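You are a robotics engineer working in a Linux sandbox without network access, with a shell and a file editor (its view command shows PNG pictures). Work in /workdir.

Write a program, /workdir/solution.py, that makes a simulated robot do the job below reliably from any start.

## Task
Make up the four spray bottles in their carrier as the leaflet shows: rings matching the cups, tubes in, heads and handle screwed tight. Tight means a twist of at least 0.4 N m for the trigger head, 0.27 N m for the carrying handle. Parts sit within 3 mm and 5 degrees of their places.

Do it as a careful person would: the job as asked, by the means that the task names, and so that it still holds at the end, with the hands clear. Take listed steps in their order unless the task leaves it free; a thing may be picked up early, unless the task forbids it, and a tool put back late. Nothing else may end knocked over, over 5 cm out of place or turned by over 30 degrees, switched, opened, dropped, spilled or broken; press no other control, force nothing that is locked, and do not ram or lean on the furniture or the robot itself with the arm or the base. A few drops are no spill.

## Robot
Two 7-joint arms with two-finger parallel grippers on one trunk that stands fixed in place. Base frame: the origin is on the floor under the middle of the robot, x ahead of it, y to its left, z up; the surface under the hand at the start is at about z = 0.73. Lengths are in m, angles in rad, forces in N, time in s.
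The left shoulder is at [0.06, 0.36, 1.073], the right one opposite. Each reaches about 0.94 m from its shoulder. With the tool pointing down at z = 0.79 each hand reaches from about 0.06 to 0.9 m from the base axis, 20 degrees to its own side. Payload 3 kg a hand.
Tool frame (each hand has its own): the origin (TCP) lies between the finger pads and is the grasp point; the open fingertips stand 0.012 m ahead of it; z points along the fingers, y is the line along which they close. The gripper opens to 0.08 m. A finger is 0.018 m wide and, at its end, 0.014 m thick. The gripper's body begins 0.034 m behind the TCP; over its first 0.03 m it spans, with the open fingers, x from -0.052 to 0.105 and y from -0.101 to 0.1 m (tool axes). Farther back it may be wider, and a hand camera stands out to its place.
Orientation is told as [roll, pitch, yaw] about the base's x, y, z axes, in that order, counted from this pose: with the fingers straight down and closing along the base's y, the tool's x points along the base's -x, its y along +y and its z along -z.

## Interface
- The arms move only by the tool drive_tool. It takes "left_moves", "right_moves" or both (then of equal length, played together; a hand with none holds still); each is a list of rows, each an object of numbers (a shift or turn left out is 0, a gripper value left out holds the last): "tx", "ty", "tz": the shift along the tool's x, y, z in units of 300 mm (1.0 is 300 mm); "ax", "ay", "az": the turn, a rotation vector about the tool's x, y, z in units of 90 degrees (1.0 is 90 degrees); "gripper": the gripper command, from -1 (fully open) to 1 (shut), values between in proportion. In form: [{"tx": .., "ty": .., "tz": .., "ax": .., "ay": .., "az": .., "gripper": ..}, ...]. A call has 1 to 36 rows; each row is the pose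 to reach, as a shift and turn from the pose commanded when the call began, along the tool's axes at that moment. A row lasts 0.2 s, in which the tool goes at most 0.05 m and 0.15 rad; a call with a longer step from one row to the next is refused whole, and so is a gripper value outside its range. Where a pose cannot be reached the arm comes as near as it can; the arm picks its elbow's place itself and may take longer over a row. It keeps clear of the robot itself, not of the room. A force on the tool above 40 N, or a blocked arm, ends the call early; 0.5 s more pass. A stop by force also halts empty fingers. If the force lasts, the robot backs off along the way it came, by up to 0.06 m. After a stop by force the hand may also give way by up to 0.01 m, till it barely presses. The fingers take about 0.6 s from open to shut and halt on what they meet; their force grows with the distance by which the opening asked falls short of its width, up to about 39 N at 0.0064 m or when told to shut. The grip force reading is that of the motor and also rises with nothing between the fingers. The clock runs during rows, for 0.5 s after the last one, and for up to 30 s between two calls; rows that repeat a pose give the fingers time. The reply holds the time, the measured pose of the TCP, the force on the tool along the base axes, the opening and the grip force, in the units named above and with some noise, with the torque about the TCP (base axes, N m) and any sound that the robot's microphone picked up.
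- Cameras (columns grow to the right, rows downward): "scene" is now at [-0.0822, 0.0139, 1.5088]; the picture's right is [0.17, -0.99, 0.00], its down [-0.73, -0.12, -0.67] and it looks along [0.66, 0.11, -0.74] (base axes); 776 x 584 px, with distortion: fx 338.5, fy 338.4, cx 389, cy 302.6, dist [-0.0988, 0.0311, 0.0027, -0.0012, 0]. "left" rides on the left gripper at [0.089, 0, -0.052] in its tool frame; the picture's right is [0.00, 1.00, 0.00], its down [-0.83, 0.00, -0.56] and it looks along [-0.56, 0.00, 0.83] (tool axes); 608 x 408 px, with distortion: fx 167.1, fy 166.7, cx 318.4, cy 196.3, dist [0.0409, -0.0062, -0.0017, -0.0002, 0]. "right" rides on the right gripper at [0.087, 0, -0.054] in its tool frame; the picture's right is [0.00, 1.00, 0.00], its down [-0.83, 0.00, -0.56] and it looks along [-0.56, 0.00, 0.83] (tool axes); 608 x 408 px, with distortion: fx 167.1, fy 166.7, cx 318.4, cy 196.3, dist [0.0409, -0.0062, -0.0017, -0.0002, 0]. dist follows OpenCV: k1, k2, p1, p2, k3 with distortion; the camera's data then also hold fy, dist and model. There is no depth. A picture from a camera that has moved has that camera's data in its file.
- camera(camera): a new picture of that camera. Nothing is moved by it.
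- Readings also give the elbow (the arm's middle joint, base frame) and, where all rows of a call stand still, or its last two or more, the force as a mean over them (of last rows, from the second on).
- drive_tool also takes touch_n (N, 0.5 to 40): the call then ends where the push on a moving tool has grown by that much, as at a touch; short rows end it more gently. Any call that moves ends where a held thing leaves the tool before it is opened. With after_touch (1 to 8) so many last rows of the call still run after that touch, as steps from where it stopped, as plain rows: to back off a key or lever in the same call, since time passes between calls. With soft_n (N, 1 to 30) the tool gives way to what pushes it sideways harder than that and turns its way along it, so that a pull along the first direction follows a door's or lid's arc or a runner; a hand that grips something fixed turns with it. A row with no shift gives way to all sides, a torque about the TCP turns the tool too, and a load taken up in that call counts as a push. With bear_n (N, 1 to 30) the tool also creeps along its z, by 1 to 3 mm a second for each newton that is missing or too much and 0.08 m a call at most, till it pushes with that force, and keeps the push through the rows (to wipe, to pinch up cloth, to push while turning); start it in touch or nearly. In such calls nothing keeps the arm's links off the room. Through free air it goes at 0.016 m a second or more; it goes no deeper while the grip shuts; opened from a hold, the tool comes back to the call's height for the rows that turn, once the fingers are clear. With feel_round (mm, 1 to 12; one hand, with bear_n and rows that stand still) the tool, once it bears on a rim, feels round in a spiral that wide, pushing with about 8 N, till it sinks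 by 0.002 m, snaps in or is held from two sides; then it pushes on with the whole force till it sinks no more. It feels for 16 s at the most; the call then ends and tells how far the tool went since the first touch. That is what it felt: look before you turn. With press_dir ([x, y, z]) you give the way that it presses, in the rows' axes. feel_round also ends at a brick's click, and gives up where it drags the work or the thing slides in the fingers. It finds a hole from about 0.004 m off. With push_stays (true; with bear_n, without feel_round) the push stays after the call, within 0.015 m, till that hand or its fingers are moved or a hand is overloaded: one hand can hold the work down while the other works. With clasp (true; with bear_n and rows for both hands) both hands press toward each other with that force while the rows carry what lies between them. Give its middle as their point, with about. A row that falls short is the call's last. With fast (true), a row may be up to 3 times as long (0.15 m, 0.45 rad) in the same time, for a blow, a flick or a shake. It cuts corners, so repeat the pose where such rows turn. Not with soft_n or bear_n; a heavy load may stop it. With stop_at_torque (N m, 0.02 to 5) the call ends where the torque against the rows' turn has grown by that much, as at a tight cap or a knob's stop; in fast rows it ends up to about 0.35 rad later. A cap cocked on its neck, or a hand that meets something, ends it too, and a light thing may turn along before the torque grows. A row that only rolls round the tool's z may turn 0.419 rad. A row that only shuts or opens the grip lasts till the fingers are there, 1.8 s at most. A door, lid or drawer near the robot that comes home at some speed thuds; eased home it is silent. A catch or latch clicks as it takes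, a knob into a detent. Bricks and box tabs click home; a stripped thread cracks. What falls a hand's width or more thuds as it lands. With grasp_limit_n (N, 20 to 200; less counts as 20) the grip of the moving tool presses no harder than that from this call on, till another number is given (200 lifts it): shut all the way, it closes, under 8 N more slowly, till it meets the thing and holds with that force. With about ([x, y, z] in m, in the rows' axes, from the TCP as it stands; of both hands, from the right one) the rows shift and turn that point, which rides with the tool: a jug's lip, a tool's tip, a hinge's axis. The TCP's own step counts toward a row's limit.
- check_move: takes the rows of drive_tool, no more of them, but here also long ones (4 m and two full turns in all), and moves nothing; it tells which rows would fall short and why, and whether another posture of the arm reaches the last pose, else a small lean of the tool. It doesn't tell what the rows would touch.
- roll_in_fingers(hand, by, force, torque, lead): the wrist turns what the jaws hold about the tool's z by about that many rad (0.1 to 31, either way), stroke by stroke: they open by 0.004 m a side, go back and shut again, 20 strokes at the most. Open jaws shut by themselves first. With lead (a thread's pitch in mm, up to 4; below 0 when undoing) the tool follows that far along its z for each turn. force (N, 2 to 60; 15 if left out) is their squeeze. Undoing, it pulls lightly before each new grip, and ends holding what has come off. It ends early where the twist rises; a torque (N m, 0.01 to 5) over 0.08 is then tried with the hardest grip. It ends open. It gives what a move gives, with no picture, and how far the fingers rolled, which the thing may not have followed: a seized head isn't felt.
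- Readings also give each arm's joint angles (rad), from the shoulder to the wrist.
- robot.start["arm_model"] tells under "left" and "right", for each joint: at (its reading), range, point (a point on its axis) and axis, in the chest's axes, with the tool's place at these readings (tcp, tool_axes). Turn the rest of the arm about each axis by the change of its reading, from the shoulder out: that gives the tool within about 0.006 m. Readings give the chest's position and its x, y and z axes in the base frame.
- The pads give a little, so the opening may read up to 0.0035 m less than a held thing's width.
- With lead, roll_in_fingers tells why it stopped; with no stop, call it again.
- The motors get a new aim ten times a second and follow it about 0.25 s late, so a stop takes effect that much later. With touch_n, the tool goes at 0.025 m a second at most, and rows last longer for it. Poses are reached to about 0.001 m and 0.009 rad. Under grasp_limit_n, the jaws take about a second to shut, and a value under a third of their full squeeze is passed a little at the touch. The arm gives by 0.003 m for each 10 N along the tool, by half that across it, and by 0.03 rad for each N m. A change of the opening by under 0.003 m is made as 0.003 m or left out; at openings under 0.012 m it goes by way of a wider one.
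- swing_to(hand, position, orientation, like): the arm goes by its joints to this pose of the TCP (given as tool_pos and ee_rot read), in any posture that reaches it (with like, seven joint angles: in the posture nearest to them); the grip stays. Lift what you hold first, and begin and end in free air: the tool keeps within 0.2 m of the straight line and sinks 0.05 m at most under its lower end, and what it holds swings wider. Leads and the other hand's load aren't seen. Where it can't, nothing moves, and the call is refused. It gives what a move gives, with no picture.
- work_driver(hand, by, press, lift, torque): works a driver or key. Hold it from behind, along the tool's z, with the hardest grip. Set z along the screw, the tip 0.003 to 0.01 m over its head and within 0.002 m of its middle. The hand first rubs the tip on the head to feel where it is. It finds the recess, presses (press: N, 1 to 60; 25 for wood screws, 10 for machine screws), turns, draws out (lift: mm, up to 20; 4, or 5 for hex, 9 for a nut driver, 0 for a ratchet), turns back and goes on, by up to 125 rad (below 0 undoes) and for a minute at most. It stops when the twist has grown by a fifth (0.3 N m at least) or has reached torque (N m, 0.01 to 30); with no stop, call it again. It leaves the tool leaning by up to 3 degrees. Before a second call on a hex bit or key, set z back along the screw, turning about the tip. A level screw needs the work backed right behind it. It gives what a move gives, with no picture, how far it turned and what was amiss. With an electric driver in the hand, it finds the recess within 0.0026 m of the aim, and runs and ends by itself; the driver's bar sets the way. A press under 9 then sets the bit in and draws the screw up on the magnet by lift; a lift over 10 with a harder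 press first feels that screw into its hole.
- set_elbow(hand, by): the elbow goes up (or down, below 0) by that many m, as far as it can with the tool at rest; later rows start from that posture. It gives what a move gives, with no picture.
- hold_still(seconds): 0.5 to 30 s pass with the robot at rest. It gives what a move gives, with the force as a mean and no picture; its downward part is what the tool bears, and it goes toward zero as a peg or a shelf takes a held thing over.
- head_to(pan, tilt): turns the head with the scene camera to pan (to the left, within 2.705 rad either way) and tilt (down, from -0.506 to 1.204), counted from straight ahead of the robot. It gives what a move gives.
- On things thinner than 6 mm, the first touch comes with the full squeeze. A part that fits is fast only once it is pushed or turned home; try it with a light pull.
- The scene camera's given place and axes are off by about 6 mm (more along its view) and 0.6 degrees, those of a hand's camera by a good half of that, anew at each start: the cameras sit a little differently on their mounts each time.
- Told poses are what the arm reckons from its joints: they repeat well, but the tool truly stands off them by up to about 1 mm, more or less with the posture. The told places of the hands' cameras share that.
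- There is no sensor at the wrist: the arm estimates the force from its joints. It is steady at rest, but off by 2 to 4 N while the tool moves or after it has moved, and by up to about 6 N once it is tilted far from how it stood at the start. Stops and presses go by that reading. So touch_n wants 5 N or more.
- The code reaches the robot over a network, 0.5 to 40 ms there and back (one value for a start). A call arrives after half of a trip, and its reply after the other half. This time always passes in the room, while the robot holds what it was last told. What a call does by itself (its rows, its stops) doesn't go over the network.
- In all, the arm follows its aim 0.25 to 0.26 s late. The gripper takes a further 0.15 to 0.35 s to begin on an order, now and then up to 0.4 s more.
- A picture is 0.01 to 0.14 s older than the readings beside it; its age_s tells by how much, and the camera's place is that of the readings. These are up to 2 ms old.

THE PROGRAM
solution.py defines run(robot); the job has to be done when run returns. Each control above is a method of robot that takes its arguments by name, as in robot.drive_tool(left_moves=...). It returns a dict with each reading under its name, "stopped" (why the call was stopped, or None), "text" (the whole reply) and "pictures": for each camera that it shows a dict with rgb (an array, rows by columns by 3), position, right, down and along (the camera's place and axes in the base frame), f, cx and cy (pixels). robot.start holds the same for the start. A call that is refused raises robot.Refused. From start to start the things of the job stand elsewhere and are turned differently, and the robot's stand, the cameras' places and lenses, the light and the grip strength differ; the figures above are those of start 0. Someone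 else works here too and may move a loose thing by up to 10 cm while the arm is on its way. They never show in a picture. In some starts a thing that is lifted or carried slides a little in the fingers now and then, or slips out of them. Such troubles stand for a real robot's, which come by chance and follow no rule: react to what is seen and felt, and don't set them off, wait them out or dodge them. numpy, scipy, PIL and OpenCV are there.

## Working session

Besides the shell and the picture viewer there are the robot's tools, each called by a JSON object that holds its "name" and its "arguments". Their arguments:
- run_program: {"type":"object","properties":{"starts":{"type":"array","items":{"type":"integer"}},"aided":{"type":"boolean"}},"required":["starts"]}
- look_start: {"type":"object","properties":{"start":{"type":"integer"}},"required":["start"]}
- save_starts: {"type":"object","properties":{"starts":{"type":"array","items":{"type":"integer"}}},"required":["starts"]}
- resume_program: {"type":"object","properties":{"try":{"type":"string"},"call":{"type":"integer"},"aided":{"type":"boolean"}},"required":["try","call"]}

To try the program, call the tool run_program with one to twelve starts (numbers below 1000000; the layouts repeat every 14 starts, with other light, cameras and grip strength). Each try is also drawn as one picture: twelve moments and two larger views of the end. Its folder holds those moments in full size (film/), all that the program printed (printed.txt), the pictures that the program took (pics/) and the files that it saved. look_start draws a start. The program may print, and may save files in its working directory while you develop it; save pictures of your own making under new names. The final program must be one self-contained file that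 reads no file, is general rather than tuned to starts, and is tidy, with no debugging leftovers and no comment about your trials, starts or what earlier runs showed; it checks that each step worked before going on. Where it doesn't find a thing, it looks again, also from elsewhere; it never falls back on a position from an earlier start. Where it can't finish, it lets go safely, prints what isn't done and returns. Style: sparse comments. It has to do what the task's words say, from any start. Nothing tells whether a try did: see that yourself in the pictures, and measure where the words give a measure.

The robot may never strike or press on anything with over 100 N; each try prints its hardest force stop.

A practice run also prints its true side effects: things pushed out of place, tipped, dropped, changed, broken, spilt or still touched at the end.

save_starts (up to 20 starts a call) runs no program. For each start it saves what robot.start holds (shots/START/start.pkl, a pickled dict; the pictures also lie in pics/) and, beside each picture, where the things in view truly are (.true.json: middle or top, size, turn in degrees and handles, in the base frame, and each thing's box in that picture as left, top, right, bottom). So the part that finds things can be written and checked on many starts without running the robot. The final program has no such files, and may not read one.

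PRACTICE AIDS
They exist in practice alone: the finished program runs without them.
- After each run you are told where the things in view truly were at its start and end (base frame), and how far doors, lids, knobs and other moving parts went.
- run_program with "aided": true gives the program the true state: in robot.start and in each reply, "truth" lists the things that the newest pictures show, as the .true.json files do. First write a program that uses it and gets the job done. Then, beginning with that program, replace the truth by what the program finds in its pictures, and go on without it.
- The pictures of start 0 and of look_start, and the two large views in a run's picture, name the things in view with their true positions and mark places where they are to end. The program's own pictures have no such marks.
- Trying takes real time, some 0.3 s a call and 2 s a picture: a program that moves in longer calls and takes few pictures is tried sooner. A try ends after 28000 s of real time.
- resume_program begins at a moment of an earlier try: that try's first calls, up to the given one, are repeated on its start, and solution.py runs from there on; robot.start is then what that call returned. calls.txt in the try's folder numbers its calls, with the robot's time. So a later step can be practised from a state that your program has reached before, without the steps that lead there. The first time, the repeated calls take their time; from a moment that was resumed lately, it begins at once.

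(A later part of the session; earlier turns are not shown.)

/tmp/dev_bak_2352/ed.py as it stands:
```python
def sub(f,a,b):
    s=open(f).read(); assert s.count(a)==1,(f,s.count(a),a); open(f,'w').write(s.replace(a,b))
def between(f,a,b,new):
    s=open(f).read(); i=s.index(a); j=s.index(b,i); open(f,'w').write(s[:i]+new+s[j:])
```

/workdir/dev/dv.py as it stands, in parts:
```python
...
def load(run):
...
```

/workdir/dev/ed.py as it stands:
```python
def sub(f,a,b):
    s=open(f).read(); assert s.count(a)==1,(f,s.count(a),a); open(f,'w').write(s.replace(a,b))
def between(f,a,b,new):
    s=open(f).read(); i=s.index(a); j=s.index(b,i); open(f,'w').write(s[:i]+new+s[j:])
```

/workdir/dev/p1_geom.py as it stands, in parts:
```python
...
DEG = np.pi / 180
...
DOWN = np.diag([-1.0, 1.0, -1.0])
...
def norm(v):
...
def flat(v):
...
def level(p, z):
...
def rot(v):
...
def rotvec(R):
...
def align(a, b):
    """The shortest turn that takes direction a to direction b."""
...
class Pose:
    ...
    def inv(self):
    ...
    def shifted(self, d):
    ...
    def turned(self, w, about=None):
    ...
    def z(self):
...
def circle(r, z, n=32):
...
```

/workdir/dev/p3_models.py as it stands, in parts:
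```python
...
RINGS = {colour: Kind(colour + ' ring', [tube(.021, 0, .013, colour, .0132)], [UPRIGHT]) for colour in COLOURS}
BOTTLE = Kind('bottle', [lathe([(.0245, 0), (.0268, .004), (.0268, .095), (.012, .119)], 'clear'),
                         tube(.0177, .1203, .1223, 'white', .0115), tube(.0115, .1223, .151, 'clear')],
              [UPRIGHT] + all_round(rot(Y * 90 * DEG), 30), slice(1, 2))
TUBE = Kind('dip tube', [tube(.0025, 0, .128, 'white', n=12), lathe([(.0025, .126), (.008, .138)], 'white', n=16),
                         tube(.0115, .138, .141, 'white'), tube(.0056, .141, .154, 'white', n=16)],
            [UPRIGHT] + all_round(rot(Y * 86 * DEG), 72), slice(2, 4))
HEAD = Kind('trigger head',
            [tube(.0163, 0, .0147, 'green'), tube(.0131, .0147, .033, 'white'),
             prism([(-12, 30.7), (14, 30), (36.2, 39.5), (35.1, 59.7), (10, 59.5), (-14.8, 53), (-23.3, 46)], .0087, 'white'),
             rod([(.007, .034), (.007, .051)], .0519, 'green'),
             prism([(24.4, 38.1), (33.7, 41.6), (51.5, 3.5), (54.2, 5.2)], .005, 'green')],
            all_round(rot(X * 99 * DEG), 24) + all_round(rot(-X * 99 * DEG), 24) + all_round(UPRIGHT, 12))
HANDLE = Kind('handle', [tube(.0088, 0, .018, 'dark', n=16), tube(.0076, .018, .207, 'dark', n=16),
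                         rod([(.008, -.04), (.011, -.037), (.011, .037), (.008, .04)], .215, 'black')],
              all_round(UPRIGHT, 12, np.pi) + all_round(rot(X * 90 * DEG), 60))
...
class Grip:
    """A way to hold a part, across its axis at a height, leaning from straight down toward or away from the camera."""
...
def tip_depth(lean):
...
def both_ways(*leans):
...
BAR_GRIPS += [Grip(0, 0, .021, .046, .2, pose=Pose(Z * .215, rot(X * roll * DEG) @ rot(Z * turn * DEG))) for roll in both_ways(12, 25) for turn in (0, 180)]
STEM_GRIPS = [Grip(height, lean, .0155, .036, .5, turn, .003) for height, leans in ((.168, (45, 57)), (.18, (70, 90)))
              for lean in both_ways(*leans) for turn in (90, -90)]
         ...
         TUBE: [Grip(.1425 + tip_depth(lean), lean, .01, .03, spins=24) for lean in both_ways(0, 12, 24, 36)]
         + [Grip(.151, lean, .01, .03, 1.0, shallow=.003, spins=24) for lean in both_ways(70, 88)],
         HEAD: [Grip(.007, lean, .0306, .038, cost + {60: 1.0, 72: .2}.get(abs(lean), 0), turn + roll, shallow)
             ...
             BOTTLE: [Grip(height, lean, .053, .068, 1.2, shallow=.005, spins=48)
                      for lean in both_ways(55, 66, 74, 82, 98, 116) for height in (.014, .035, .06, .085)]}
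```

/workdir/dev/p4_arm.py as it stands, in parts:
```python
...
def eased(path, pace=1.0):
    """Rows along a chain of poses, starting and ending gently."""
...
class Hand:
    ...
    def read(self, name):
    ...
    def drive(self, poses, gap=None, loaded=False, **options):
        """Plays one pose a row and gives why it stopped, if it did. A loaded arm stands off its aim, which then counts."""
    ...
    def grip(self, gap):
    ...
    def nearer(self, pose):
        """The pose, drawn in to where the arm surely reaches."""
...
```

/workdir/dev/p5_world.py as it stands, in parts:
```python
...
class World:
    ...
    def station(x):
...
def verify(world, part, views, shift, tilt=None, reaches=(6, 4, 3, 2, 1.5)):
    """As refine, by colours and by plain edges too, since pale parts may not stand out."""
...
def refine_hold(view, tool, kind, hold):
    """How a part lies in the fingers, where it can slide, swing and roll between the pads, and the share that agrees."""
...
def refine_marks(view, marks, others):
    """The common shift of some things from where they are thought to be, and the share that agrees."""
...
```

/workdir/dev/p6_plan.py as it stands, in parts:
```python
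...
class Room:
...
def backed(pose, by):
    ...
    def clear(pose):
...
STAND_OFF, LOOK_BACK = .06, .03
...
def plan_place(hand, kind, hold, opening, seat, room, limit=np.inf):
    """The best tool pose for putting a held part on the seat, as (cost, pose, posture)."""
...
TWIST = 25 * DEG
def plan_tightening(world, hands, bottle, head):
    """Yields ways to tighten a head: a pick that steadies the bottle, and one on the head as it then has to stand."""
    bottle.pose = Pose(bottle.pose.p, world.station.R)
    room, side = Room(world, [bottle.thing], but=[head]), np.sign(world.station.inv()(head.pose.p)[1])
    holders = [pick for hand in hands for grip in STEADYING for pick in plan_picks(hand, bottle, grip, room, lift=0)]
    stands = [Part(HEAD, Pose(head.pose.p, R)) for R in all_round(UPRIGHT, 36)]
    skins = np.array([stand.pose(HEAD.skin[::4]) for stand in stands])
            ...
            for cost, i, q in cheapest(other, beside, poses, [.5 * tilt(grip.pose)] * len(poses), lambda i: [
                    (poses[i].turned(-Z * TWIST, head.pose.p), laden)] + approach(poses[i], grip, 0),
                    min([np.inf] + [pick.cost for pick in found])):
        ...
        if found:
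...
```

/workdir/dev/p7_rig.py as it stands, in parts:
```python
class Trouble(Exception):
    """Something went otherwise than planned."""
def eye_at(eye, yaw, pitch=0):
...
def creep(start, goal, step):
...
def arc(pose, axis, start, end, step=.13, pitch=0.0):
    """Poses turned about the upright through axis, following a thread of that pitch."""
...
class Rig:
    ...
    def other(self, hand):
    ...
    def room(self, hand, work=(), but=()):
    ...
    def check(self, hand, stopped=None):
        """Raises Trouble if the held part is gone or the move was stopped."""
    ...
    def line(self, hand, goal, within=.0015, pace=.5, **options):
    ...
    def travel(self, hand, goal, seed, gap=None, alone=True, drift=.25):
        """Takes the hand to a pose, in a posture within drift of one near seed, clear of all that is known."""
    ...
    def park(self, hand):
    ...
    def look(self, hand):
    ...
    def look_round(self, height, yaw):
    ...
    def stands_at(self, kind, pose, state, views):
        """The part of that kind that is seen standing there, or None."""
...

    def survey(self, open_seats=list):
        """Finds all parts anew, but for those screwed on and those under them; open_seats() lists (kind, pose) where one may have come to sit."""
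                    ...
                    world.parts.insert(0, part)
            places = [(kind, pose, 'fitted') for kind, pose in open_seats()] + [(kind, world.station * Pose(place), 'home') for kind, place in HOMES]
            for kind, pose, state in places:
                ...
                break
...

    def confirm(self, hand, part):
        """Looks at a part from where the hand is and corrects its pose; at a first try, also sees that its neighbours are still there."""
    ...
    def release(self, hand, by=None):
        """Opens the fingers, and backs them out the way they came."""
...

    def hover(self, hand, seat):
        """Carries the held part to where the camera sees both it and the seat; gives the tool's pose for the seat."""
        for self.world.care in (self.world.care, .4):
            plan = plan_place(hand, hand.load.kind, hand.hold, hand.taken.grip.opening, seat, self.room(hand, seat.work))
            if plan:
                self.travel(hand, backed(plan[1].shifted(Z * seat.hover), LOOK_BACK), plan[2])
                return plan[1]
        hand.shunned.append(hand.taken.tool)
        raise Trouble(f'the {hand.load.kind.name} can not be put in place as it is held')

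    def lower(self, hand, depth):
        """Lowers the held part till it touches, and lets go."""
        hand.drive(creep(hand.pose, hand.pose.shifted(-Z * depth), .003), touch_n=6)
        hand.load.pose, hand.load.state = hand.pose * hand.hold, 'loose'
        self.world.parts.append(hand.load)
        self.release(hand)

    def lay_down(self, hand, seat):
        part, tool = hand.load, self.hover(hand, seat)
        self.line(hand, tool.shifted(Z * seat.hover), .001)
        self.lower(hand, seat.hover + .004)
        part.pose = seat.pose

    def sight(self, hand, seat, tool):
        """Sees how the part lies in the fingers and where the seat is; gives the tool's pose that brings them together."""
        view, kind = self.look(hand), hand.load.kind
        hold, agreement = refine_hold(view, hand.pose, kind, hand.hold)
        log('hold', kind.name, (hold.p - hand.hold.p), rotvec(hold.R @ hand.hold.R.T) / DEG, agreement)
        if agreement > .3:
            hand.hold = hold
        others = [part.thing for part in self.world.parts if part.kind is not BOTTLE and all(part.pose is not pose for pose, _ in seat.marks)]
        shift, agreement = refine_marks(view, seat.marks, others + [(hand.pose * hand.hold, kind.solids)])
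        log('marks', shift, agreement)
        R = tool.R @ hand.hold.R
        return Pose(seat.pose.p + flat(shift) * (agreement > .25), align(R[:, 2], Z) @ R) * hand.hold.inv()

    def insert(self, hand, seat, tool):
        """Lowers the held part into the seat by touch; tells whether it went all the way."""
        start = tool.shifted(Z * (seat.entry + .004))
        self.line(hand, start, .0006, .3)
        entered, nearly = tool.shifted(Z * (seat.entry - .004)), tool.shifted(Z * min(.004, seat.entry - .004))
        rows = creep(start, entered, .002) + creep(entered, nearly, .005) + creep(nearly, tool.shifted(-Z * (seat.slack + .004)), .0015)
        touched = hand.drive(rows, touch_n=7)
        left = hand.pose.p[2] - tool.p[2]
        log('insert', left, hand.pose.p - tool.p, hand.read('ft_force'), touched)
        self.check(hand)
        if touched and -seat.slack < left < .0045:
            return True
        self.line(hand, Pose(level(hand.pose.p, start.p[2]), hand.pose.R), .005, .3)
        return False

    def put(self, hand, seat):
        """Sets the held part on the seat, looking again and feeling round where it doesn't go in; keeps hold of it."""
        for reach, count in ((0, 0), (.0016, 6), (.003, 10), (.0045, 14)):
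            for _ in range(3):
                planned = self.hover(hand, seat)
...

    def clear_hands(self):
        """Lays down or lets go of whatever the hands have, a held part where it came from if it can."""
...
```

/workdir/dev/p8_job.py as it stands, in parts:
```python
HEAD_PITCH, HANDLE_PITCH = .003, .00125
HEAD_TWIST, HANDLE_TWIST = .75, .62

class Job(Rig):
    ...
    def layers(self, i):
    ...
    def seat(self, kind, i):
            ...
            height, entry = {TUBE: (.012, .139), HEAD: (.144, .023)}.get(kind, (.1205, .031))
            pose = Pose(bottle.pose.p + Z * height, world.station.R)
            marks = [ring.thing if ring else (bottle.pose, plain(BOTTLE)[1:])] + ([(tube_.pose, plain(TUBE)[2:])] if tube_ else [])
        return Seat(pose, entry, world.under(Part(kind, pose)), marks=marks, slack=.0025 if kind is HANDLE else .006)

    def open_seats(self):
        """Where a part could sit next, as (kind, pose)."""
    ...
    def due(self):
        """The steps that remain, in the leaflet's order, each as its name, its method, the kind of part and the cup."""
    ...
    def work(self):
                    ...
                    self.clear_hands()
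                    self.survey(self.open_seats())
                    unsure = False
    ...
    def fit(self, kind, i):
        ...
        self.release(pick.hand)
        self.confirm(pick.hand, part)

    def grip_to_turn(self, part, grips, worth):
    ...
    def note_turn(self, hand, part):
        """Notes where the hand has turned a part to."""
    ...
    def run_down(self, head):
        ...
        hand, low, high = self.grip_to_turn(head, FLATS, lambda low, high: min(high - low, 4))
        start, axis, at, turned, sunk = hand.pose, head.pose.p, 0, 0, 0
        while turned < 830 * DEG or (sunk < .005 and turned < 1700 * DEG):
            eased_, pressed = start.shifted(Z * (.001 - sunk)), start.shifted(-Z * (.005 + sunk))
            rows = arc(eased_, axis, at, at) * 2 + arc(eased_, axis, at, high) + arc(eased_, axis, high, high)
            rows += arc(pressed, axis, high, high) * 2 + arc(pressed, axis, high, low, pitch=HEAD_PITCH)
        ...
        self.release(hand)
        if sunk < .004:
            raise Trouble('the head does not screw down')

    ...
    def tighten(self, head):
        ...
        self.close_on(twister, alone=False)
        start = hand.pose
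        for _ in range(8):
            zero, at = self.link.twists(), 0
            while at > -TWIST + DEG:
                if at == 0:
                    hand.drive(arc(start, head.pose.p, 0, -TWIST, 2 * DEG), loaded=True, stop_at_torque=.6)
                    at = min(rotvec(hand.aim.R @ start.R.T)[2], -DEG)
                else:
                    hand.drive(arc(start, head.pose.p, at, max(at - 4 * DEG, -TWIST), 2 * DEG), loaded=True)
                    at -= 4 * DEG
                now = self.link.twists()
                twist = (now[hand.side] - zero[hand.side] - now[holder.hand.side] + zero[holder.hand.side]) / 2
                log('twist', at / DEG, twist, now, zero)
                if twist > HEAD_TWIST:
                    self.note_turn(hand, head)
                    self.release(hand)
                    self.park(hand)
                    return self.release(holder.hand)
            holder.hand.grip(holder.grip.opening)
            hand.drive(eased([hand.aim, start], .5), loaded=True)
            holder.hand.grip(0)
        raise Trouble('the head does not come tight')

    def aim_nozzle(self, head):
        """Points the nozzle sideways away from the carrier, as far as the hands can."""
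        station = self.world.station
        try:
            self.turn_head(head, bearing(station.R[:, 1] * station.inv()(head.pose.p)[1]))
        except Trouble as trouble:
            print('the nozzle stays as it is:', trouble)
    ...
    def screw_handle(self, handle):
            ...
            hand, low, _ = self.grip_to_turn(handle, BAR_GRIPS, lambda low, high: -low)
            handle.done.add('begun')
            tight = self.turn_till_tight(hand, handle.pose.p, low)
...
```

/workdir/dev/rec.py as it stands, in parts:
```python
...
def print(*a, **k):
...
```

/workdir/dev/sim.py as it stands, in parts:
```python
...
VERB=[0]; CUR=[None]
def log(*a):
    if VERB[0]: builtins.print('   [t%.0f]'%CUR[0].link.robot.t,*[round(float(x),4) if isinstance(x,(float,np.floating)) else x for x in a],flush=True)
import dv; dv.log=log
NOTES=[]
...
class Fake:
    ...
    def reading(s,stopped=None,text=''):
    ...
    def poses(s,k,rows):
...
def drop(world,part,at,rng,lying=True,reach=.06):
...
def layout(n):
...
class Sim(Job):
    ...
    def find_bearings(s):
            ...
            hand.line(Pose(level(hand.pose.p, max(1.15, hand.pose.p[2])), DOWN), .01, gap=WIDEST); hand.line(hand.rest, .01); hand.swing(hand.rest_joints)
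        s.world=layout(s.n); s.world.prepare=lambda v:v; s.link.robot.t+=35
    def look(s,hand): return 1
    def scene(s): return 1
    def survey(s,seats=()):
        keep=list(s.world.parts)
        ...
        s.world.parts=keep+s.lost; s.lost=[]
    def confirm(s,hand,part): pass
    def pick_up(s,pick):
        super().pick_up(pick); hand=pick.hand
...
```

```bash
cd /workdir/dev; cat > e3.py <<'E'
from ed import *
between('p7_rig.py',"    def survey(self, open_seats","            places = [(kind, pose, 'fitted')",'''    def keep_fitted(self, views):
        """Forgets all parts but the fitted ones, and of these the top ones that are neither seen nor screwed on."""
        fitted, kept = [part for part in self.world.parts if part.state == 'fitted'], []
        while fitted:
            part = fitted.pop()
            self.world.parts = fitted + kept
            covered = any(norm(flat(other.pose.p - part.pose.p)) < .012 for other in kept)
            seen = not covered and self.stands_at(part.kind, part.pose, 'fitted', views)
            if seen and not part.kind.round:
                part.pose = seen.pose
            if seen or covered or part.done:
                kept.insert(0, part)
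        self.world.parts = kept

    def survey(self, open_seats=list):
        """Finds the parts anew; open_seats() lists (kind, pose) where one may have come to sit."""
        world, views = self.world, []
        for height, yaw in ((.36, 0), (.34, 35), (.34, -35)):
            views += self.look_round(height, yaw)
            self.keep_fitted(views)
''')
between('p7_rig.py',"    def hover(self, hand, seat):","    def lower(self",'''    def hover(self, hand, seat):
        """Carries the held part to where the camera sees both it and the seat; gives the tool's pose for the seat."""
        for care in (self.world.care, .4):
            self.world.care = care
            plan = plan_place(hand, hand.load.kind, hand.hold, hand.taken.grip.opening, seat, self.room(hand, seat.work))
            if plan:
                self.travel(hand, backed(plan[1].shifted(Z * seat.hover), LOOK_BACK), plan[2])
                return plan[1]
        hand.shunned.append(hand.taken.tool)
        raise Trouble(f'the {hand.load.kind.name} can not be put in place as it is held')

    def sight(self, hand, seat, tool):
        """Sees how the part lies in the fingers and where the seat is; gives the tool's pose that brings them together."""
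        view, kind, shift = self.look(hand), hand.load.kind, 0 * X
        hold, agreement = refine_hold(view, hand.pose, kind, hand.hold)
        log('hold', kind.name, (hold.p - hand.hold.p), rotvec(hold.R @ hand.hold.R.T) / DEG, agreement)
        if agreement > .35:
            hand.hold = hold
        if seat.marks:
            others = [part.thing for part in self.world.parts if part.kind is not BOTTLE and all(part.pose is not pose for pose, _ in seat.marks)]
            shift, agreement = refine_marks(view, seat.marks, others + [(hand.pose * hand.hold, kind.solids)])
            log('marks', shift, agreement)
        R = tool.R @ hand.hold.R
        return Pose(seat.pose.p + flat(shift) * (agreement > .3), align(R[:, 2], seat.pose.z) @ R) * hand.hold.inv()

    def line_up(self, hand, seat):
        """Brings the held part over the seat by sight; gives the tool's pose for the seat."""
        for _ in range(3):
            planned = self.hover(hand, seat)
            tool = self.sight(hand, seat, planned)
            if norm(tool.p - planned.p) < .006 and norm(rotvec(tool.R @ planned.R.T)) < 4 * DEG:
                break
        self.line(hand, tool.shifted(Z * seat.hover), .005, .3)
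        return tool

''')
between('p7_rig.py',"    def lay_down(self","    def clear_hands",'''    def lay_down(self, hand, seat):
        part = hand.load
        self.line_up(hand, seat)
        self.lower(hand, seat.hover + .004)
        part.pose = seat.pose

    def insert(self, hand, seat, tool):
        """Lowers the held part into the seat by touch; tells whether it went all the way."""
        start = tool.shifted(Z * (seat.entry + .004))
        self.line(hand, start, .0006, .3)
        entered, nearly = tool.shifted(Z * (seat.entry - .004)), tool.shifted(Z * min(.004, seat.entry - .004))
        rows = creep(start, entered, .002) + creep(entered, nearly, .005) + creep(nearly, tool.shifted(-Z * (seat.slack + .004)), .0015)
        touched = hand.drive(rows, touch_n=7)
        left = hand.pose.p[2] - tool.p[2]
        log('insert', left, hand.pose.p - tool.p, hand.read('ft_force'), touched)
        self.check(hand)
        if touched and -seat.slack < left < .0045:
            return True
        self.line(hand, Pose(level(hand.pose.p, start.p[2]), hand.pose.R), .005, .3)
        if not touched and hand.load.kind is not HANDLE:
            raise Trouble(f'the {hand.load.kind.name} meets nothing at its place')
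        return False

    def put(self, hand, seat):
        """Sets the held part on the seat, looking again and feeling round where it doesn't go in; keeps hold of it."""
        for reach, count in ((0, 0), (.0016, 6), (.003, 9)):
            tool = self.line_up(hand, seat)
            for offset in [0 * X, *circle(reach, 0, count)]:
                if self.insert(hand, seat, tool.shifted(offset)):
                    part, pose, hand.load = hand.load, hand.pose * hand.hold, None
                    part.pose, part.state = Pose(level(pose.p, seat.pose.p[2]), align(pose.z, Z) @ pose.R), 'fitted'
                    self.world.parts.append(part)
                    return part
            self.line(hand, tool.shifted(Z * seat.hover), .005, .3)
        hand.shunned += [hand.taken.tool, tool]
        raise Trouble(f'the {hand.load.kind.name} does not go into its place')

''')
sub('p8_job.py',"""            pose = Pose(bottle.pose.p + Z * height, world.station.R)
""","""            middle = tube_.pose(.14 * Z) if tube_ else bottle.pose.p
            pose = Pose(level(middle, bottle.pose.p[2] + height), world.station.R)
""")
sub('p8_job.py',"self.survey(self.open_seats())","self.survey(self.open_seats)")
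sub('p8_job.py',"""        self.confirm(pick.hand, part)
""","""        view = self.confirm(pick.hand, part)
        if kind is TUBE:
            ring = self.part(self.layers(i)[1], i)
            ring.pose = verify(self.world, ring, [view], .002, .03)[0]
""")
sub('p8_job.py',"""        start, axis, at, turned, sunk = hand.pose, head.pose.p, 0, 0, 0
        while turned < 830 * DEG or (sunk < .005 and turned < 1700 * DEG):""","""        start, axis, at, turned, sunk = hand.pose, head.pose.p, 0, 0, 0
        depth = 0 if head.done else .005
        head.done.add('started')
        while turned < 830 * DEG or (sunk < depth and turned < 1700 * DEG):""")
sub('p8_job.py',"        if sunk < .004:\n","        if sunk < depth - .001:\n            head.done.clear()\n")
sub('p8_job.py',"handle.done.add('begun')","handle.done.add('started')")
sub('p8_job.py',"HEAD_TWIST, HANDLE_TWIST = .75, .62","HEAD_TWIST, HANDLE_TWIST = .8, .62")
between('p8_job.py',"        start = hand.pose\n        for _ in range(8):","    def aim_nozzle",'''        start = hand.pose
        for _ in range(8):
            if self.twist_head(hand, start, head.pose.p):
                self.note_turn(hand, head)
                self.release(hand)
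                self.park(hand)
                return self.release(holder.hand)
            holder.hand.grip(holder.grip.opening)
            self.check(hand, hand.drive(eased([hand.aim, start], .5), loaded=True))
            holder.hand.grip(0)
        head.done.discard('run_down')
        raise Trouble('the head does not come tight')

    def twist_head(self, hand, start, axis):
        """One short stroke, by small steps once the twist rises; tells whether both hands then feel the head tight."""
        zero, twists = self.link.twists(), []
        hand.drive(arc(start, axis, 0, -TWIST, 2 * DEG), loaded=True, stop_at_torque=.6)
        at = min(rotvec(hand.aim.R @ start.R.T)[2], -DEG)
        while True:
            felt = {side: twist - zero[side] for side, twist in self.link.twists().items()}
            twists.append((felt[hand.side] - felt[self.other(hand).side]) / 2)
            log('twist', at / DEG, twists[-1], felt)
            tight = sum(twists[-2:]) > 2 * HEAD_TWIST or twists[-1] > 1.3 * HEAD_TWIST
            if tight or at < -TWIST + DEG and (twists[-1] < HEAD_TWIST or at < -TWIST - 4 * DEG):
                return tight
            self.check(hand, hand.drive(arc(start, axis, at, at - 3 * DEG, 2 * DEG), loaded=True))
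            at -= 3 * DEG

''')
sub('p6_plan.py',"bottle.pose = Pose(bottle.pose.p, world.station.R)","bottle.pose = Pose(level(head.pose.p, bottle.pose.p[2]), world.station.R)")
sub('p6_plan.py',"(poses[i].turned(-Z * TWIST, head.pose.p), laden)","(poses[i].turned(-Z * (TWIST + 5 * DEG), head.pose.p), laden)")
sub('sim.py',"    def confirm(s,hand,part): pass\n","    def confirm(s,hand,part): pass\n")
sub('sim.py',"import dv; dv.log=log","import dv; dv.log=log; dv.verify=lambda w,part,*a:(part.pose,1)")
sub('sim.py',"def survey(s,seats=()):","def survey(s,seats=list):")
sub('sim.py',"s.world=layout(s.n); s.world.prepare=lambda v:v; s.link.robot.t+=35","""s.world=layout(s.n); s.world.prepare=lambda v:v; s.tag='bearings'
        for hand in s.hands:
            middle=s.world.station.p; above = hand.nearer(Pose(level(middle - .05 * X, 1.1), DOWN)); s.line(hand, above, .01, 1)
            for eye, yaw in (((-.03, -.08, .26), 70), ((-.03, .08, .26), -70), ((-.08, 0, .25), 0)):
                s.line(hand, hand.nearer(eye_at(middle + eye, yaw)), .01, 1)
            s.line(hand, above, .01, 1); s.line(hand, hand.rest, .01, 1)""")
E
python3 e3.py; sed -n '/def tighten/,/def twist_head/p' p8_job.py;  python3 z4.py "trigger head" 024_start8 | head -3; cat /tmp/c.txt | sed 's/np.float64//' | tail -n +17 | grep -v "slipped out" | uniq -f1 | cut -c1-150
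```

```text
    def tighten(self, head):
        """One hand holds the bottle while the other twists the head."""
        holder, twister = next(plan_tightening(self.world, self.hands, self.world.fitted(BOTTLE, head.pose.p), head), (None, None))
        if not holder:
            raise Trouble('the hands can not both get at the bottle')
        log('tighten', holder.hand.side, holder.grip.lean, bearing(-holder.tool.z) / DEG, bearing(twister.part.pose.R[:, 0]) / DEG, twister.grip.lean)
        self.turn_head(head, bearing(twister.part.pose.R[:, 0]))
        twister.part, hand = head, twister.hand
        self.close_on(holder, look=False)
        self.close_on(twister, alone=False)
        start = hand.pose
        for _ in range(8):
            if self.twist_head(hand, start, head.pose.p):
                self.note_turn(hand, head)
                self.release(hand)
                self.park(hand)
                return self.release(holder.hand)
            holder.hand.grip(holder.grip.opening)
            self.check(hand, hand.drive(eased([hand.aim, start], .5), loaded=True))
            holder.hand.grip(0)
        head.done.discard('run_down')
        raise Trouble('the head does not come tight')

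    def twist_head(self, hand, start, axis):
024_start8 60 ag 0.94 d [-5.4  0.1  2.8] [-9.3 17.3 -6.4] tilt 17.5 (18, array([ 0.3, -0.9,  1.1])) 1.0s
024_start8 61 ag 0.90 d [-6.   0.1  1.7] [-9.7 11.6 -6. ] tilt 11.5 (12, array([ 0.2, -1.5,  0.9])) 1.1s
024_start8 70 ag 0.80 d [-0.   0.7  0.9] [-0.4 -0.1 -0.3] tilt 0.3 (0, array([ 0.3, -0.2,  0.5])) 0.1s
L15 t1574 cpu85 worst((0.0076), 'right', 'fit trigger head 1') {'fit': 567, 'run_down': 290, 'tighten': 270, 'aim_nozzle': 132, 'screw_handle': 223}
      t154 drop bottle [-0.14  0.55  0.02] [0.9 0.4 0. ]
L16 t544 cpu28 worst((0.0244), 'right', 'fit red ring 2') {'fit': 330}
      t384 drop dip tube [ 0.17 -0.4  -0.  ] [-0.4 -0.9  0.1]
      t421 drop dip tube [ 0.19 -0.38 -0.  ] [0.2 1.  0.1]
      t448 fit: dip tube at the yellow cup: no hand can take one
      t544 not done: fit: dip tube at the yellow cup; fit: trigger head at the blue cup; run down: trigger head at the blue cup; tighten: trigger head
L17 t1619 cpu100 worst((0.0177), 'right', 'fit green ring 1') {'fit': 544, 'run_down': 305, 'tighten': 266, 'aim_nozzle': 100, 'screw_handle': 227}
      t180 drop blue ring [-0.14  0.22  0.01] [0. 0. 1.]
      t666 drop trigger head [-0.03 -0.14  0.01] [-0.3  1.  -0.2]
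      t1099 drop trigger head [-0.05 -0.15  0.01] [ 0.5  0.9 -0.2]
      t1138 drop trigger head [-0.06 -0.15  0.01] [-0.5 -0.9 -0.2]
```

```bash
cd /workdir/dev; pkill -f sim.py; cat > e3.py <<'E'
from ed import *
sub('p3_models.py',"[Grip(.151, lean, .01, .03, 1.0, shallow=.003, spins=24) for lean in both_ways(70, 88)]","[Grip(.143 + tip_depth(lean), lean, .01, .03, .2, shallow=.003, spins=24) for lean in both_ways(52, 70, 86)]")
sub('p3_models.py',"Grip(height, lean, .0155, .036, .5, turn, .003)","Grip(height, lean, .0155, .036, .2, turn, .003)")
sub('p3_models.py',"for height in (.014, .035, .06, .085)]}","""for height in (.014, .035, .06, .085)],
             TUBE: [Grip(height, lean, .004, .02, 1.0, shallow=shallow, spins=24) for lean in both_ways(55, 70, 86, 105, 122)
                    for height, shallow in ((.06, .0085), (.09, .007), (.112, .006))],
             HANDLE: [Grip(height, lean, .0155, .034, 1.0, shallow=.006, spins=24) for lean in both_ways(55, 72, 90, 108, 125) for height in (.05, .1, .15)]}""")
E
python3 e3.py; cat > z7.py <<'E'
"""single recoveries after a drop"""
from sim import *
import warnings; warnings.simplefilter('ignore')
def upto(job,kind,i):
    w=job.world
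    for name,step,k,j in job.due():
        if step!=job.fit: continue
        if k is kind and j==i: break
        cand=[p for p in w.parts if p.kind is k and p.state!='fitted']; part=cand[job.rng.integers(len(cand))]
        seat=job.seat(k,j); w.parts.remove(part); part.pose,part.state=seat.pose,'fitted'; w.parts.append(part)
        if k is HEAD: part.pose=Pose(seat.pose.p-Z*.006,rot(Z*(90 if j%2==0 else -90)*DEG)); part.done={'run_down','tighten','aim_nozzle'}
def case(seed,which):
    rng=np.random.default_rng(seed); n=[0,1,2,3,4,5,6,8,9,10,11,12,13][rng.integers(13)]; job=Sim(n); job.rng=rng; job.audit=False
    job.world=w=layout(n); w.prepare=lambda v:v
    for h in job.hands: job.link.robot.q[h.side]=h.rest_joints.copy()
    job.link.reading=job.link.robot.reading()
    i=rng.integers(4); kind={'b':BOTTLE,'r':RINGS[w.colours[i]],'t':TUBE,'h':HEAD,'g':HANDLE}[which]; i=0 if kind is HANDLE else i
    upto(job,kind,i); cand=[p for p in w.parts if p.kind is kind and p.state!='fitted']; part=cand[rng.integers(len(cand))]
    seat=job.seat(kind,i); at=part.middle+rng.random()**2*(seat.pose.p-part.middle)
    part.pose=drop(w,part,at,rng,True,.12 if kind is BOTTLE else .08); part.state='loose'
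    w.parts=[p for p in w.parts if p is part or p not in cand or True]
    others=[p for p in cand if p is not part]
    if kind in (BOTTLE,HEAD,TUBE): w.parts=[p for p in w.parts if p not in others]
    return job,kind,i,part,n
if __name__=='__main__':
  VERB[0]=int(os.environ.get('V',0))
  for which in sys.argv[1]:
    ok=0; seeds=eval(sys.argv[2]); t=time.time(); shifts=0
    for seed in seeds:
        job,kind,i,part,n=case(seed,which); where=job.world.station.inv()(part.middle).round(2)[:2],part.pose.z.round(1)[:2]; t0=job.link.robot.t
        try:
            job.fit(kind,i)
            for h in job.hands: job.park(h)
            ok+=1
        except Trouble as e: builtins.print('  ',which,seed,'L',n,'cup',i,*where,str(e)[:60],flush=True)
    builtins.print(which,ok,'of',len(seeds),'%.0fs'%(time.time()-t),flush=True)
E
(timeout 570 python3 z7.py tg "range(30)" > /tmp/a.txt 2>&1 &  timeout 570 python3 z7.py rhb "range(30)" > /tmp/b.txt 2>&1; wait); cat /tmp/a.txt /tmp/b.txt
```

```text
   t 0 L 12 cup 2 [ 0.   -0.13] [1.  0.1] no hand can take one
   t 1 L 6 cup 2 [ 0.05 -0.28] [0. 1.] no hand can take one
   t 2 L 11 cup 1 [ 0.04 -0.14] [-1.  -0.1] no hand can take one
   t 3 L 11 cup 0 [ 0.15 -0.31] [-0.2 -1. ] no hand can take one
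   t 4 L 10 cup 3 [ 0.04 -0.19] [-0.5 -0.9] no hand can take one
   t 7 L 13 cup 2 [ 0.03 -0.16] [0.8 0.6] no hand can take one
   t 8 L 10 cup 1 [ 0.04 -0.14] [-0.9  0.3] no hand can take one
   t 9 L 5 cup 3 [ 0.03 -0.15] [0.9 0.5] no hand can take one
   t 11 L 1 cup 0 [ 0.04 -0.32] [-0.3  0.9] no hand can take one
   t 12 L 8 cup 1 [ 0.03 -0.25] [-0.1  1. ] no hand can take one
   t 13 L 12 cup 3 [ 0.05 -0.27] [ 0.1 -1. ] no hand can take one
   t 14 L 1 cup 3 [ 0.02 -0.2 ] [0.1 1. ] no hand can take one
   t 16 L 8 cup 2 [ 0.07 -0.17] [-0.7 -0.7] no hand can take one
   t 18 L 12 cup 1 [-0.01 -0.13] [ 1.  -0.3] no hand can take one
   t 19 L 8 cup 1 [ 0.05 -0.35] [0. 1.] no hand can take one
   t 20 L 12 cup 1 [ 0.04 -0.23] [0.2 1. ] no hand can take one
   t 24 L 4 cup 1 [ 0.06 -0.21] [-0.2 -1. ] no hand can take one
   t 25 L 6 cup 0 [ 0.14 -0.12] [ 0.2 -1. ] no hand can take one
   t 26 L 12 cup 1 [ 0.05 -0.2 ] [-0.1  1. ] no hand can take one
   t 28 L 9 cup 3 [ 0.06 -0.19] [-0.2 -1. ] no hand can take one
t 10 of 30 137s
   g 0 L 12 cup 0 [0.02 0.24] [-0.3  1. ] no hand can take one
   g 1 L 6 cup 0 [0.01 0.15] [-1.  0.] no hand can take one
   g 2 L 11 cup 0 [0.   0.33] [-0.9  0.4] no hand can take one
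   g 3 L 11 cup 0 [0.01 0.29] [-0.5  0.9] no hand can take one
   g 4 L 10 cup 0 [-0.02  0.19] [-1.  -0.2] no hand can take one
   g 5 L 9 cup 0 [-0.02  0.33] [-1.  -0.2] no hand can take one
   g 6 L 5 cup 0 [0.06 0.24] [-0.2  1. ] no hand can take one
   g 7 L 13 cup 0 [-0.01  0.32] [ 0.1 -1. ] no hand can take one
   g 8 L 10 cup 0 [0.05 0.27] [-0.6 -0.8] no hand can take one
   g 9 L 5 cup 0 [-0.08  0.17] [-0.9 -0.5] no hand can take one
   g 10 L 11 cup 0 [0.   0.17] [-1.  0.] no hand can take one
   g 11 L 1 cup 0 [0.12 0.47] [ 0.7 -0.7] no hand can take one
   g 12 L 8 cup 0 [-0.    0.21] [ 1.  -0.2] no hand can take one
   g 13 L 12 cup 0 [0.03 0.23] [-0.4 -0.9] no hand can take one
   g 14 L 1 cup 0 [-0.01  0.21] [-1.  -0.3] no hand can take one
   g 15 L 13 cup 0 [0.01 0.24] [-0.1  1. ] no hand can take one
   g 16 L 8 cup 0 [0.01 0.22] [-1.   0.3] no hand can take one
   g 17 L 10 cup 0 [0.01 0.33] [ 0.8 -0.6] no hand can take one
   g 18 L 12 cup 0 [0.01 0.25] [-0.9  0.4] no hand can take one
   g 19 L 8 cup 0 [0.01 0.17] [-1.   0.2] no hand can take one
   g 20 L 12 cup 0 [-0.01  0.3 ] [-0.9  0.5] no hand can take one
   g 21 L 3 cup 0 [0.02 0.28] [-0.9  0.5] no hand can take one
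   g 22 L 11 cup 0 [-0.02  0.2 ] [-0.9  0.5] no hand can take one
   g 23 L 0 cup 0 [0.03 0.32] [ 0.2 -1. ] no hand can take one
   g 24 L 4 cup 0 [-0.05  0.16] [0.8 0.6] no hand can take one
   g 25 L 6 cup 0 [-0.09  0.18] [ 1.  -0.2] no hand can take one
   g 26 L 12 cup 0 [0.03 0.25] [-0.4 -0.9] no hand can take one
   g 27 L 0 cup 0 [0.  0.3] [ 0.8 -0.6] no hand can take one
   g 28 L 9 cup 0 [-0.12  0.14] [0.7 0.7] no hand can take one
   g 29 L 13 cup 0 [-0.03  0.33] [-1.   0.2] no hand can take one
g 0 of 30 404s
r 30 of 30 55s
   h 0 L 12 cup 2 [-0.16 -0.11] [-0.5  0.9] the right hand was stopped: out of reach
h 29 of 30 110s
   b 21 L 3 cup 3 [0.16 0.26] [-0.3 -1. ] no hand can take one
b 29 of 30 84s
```

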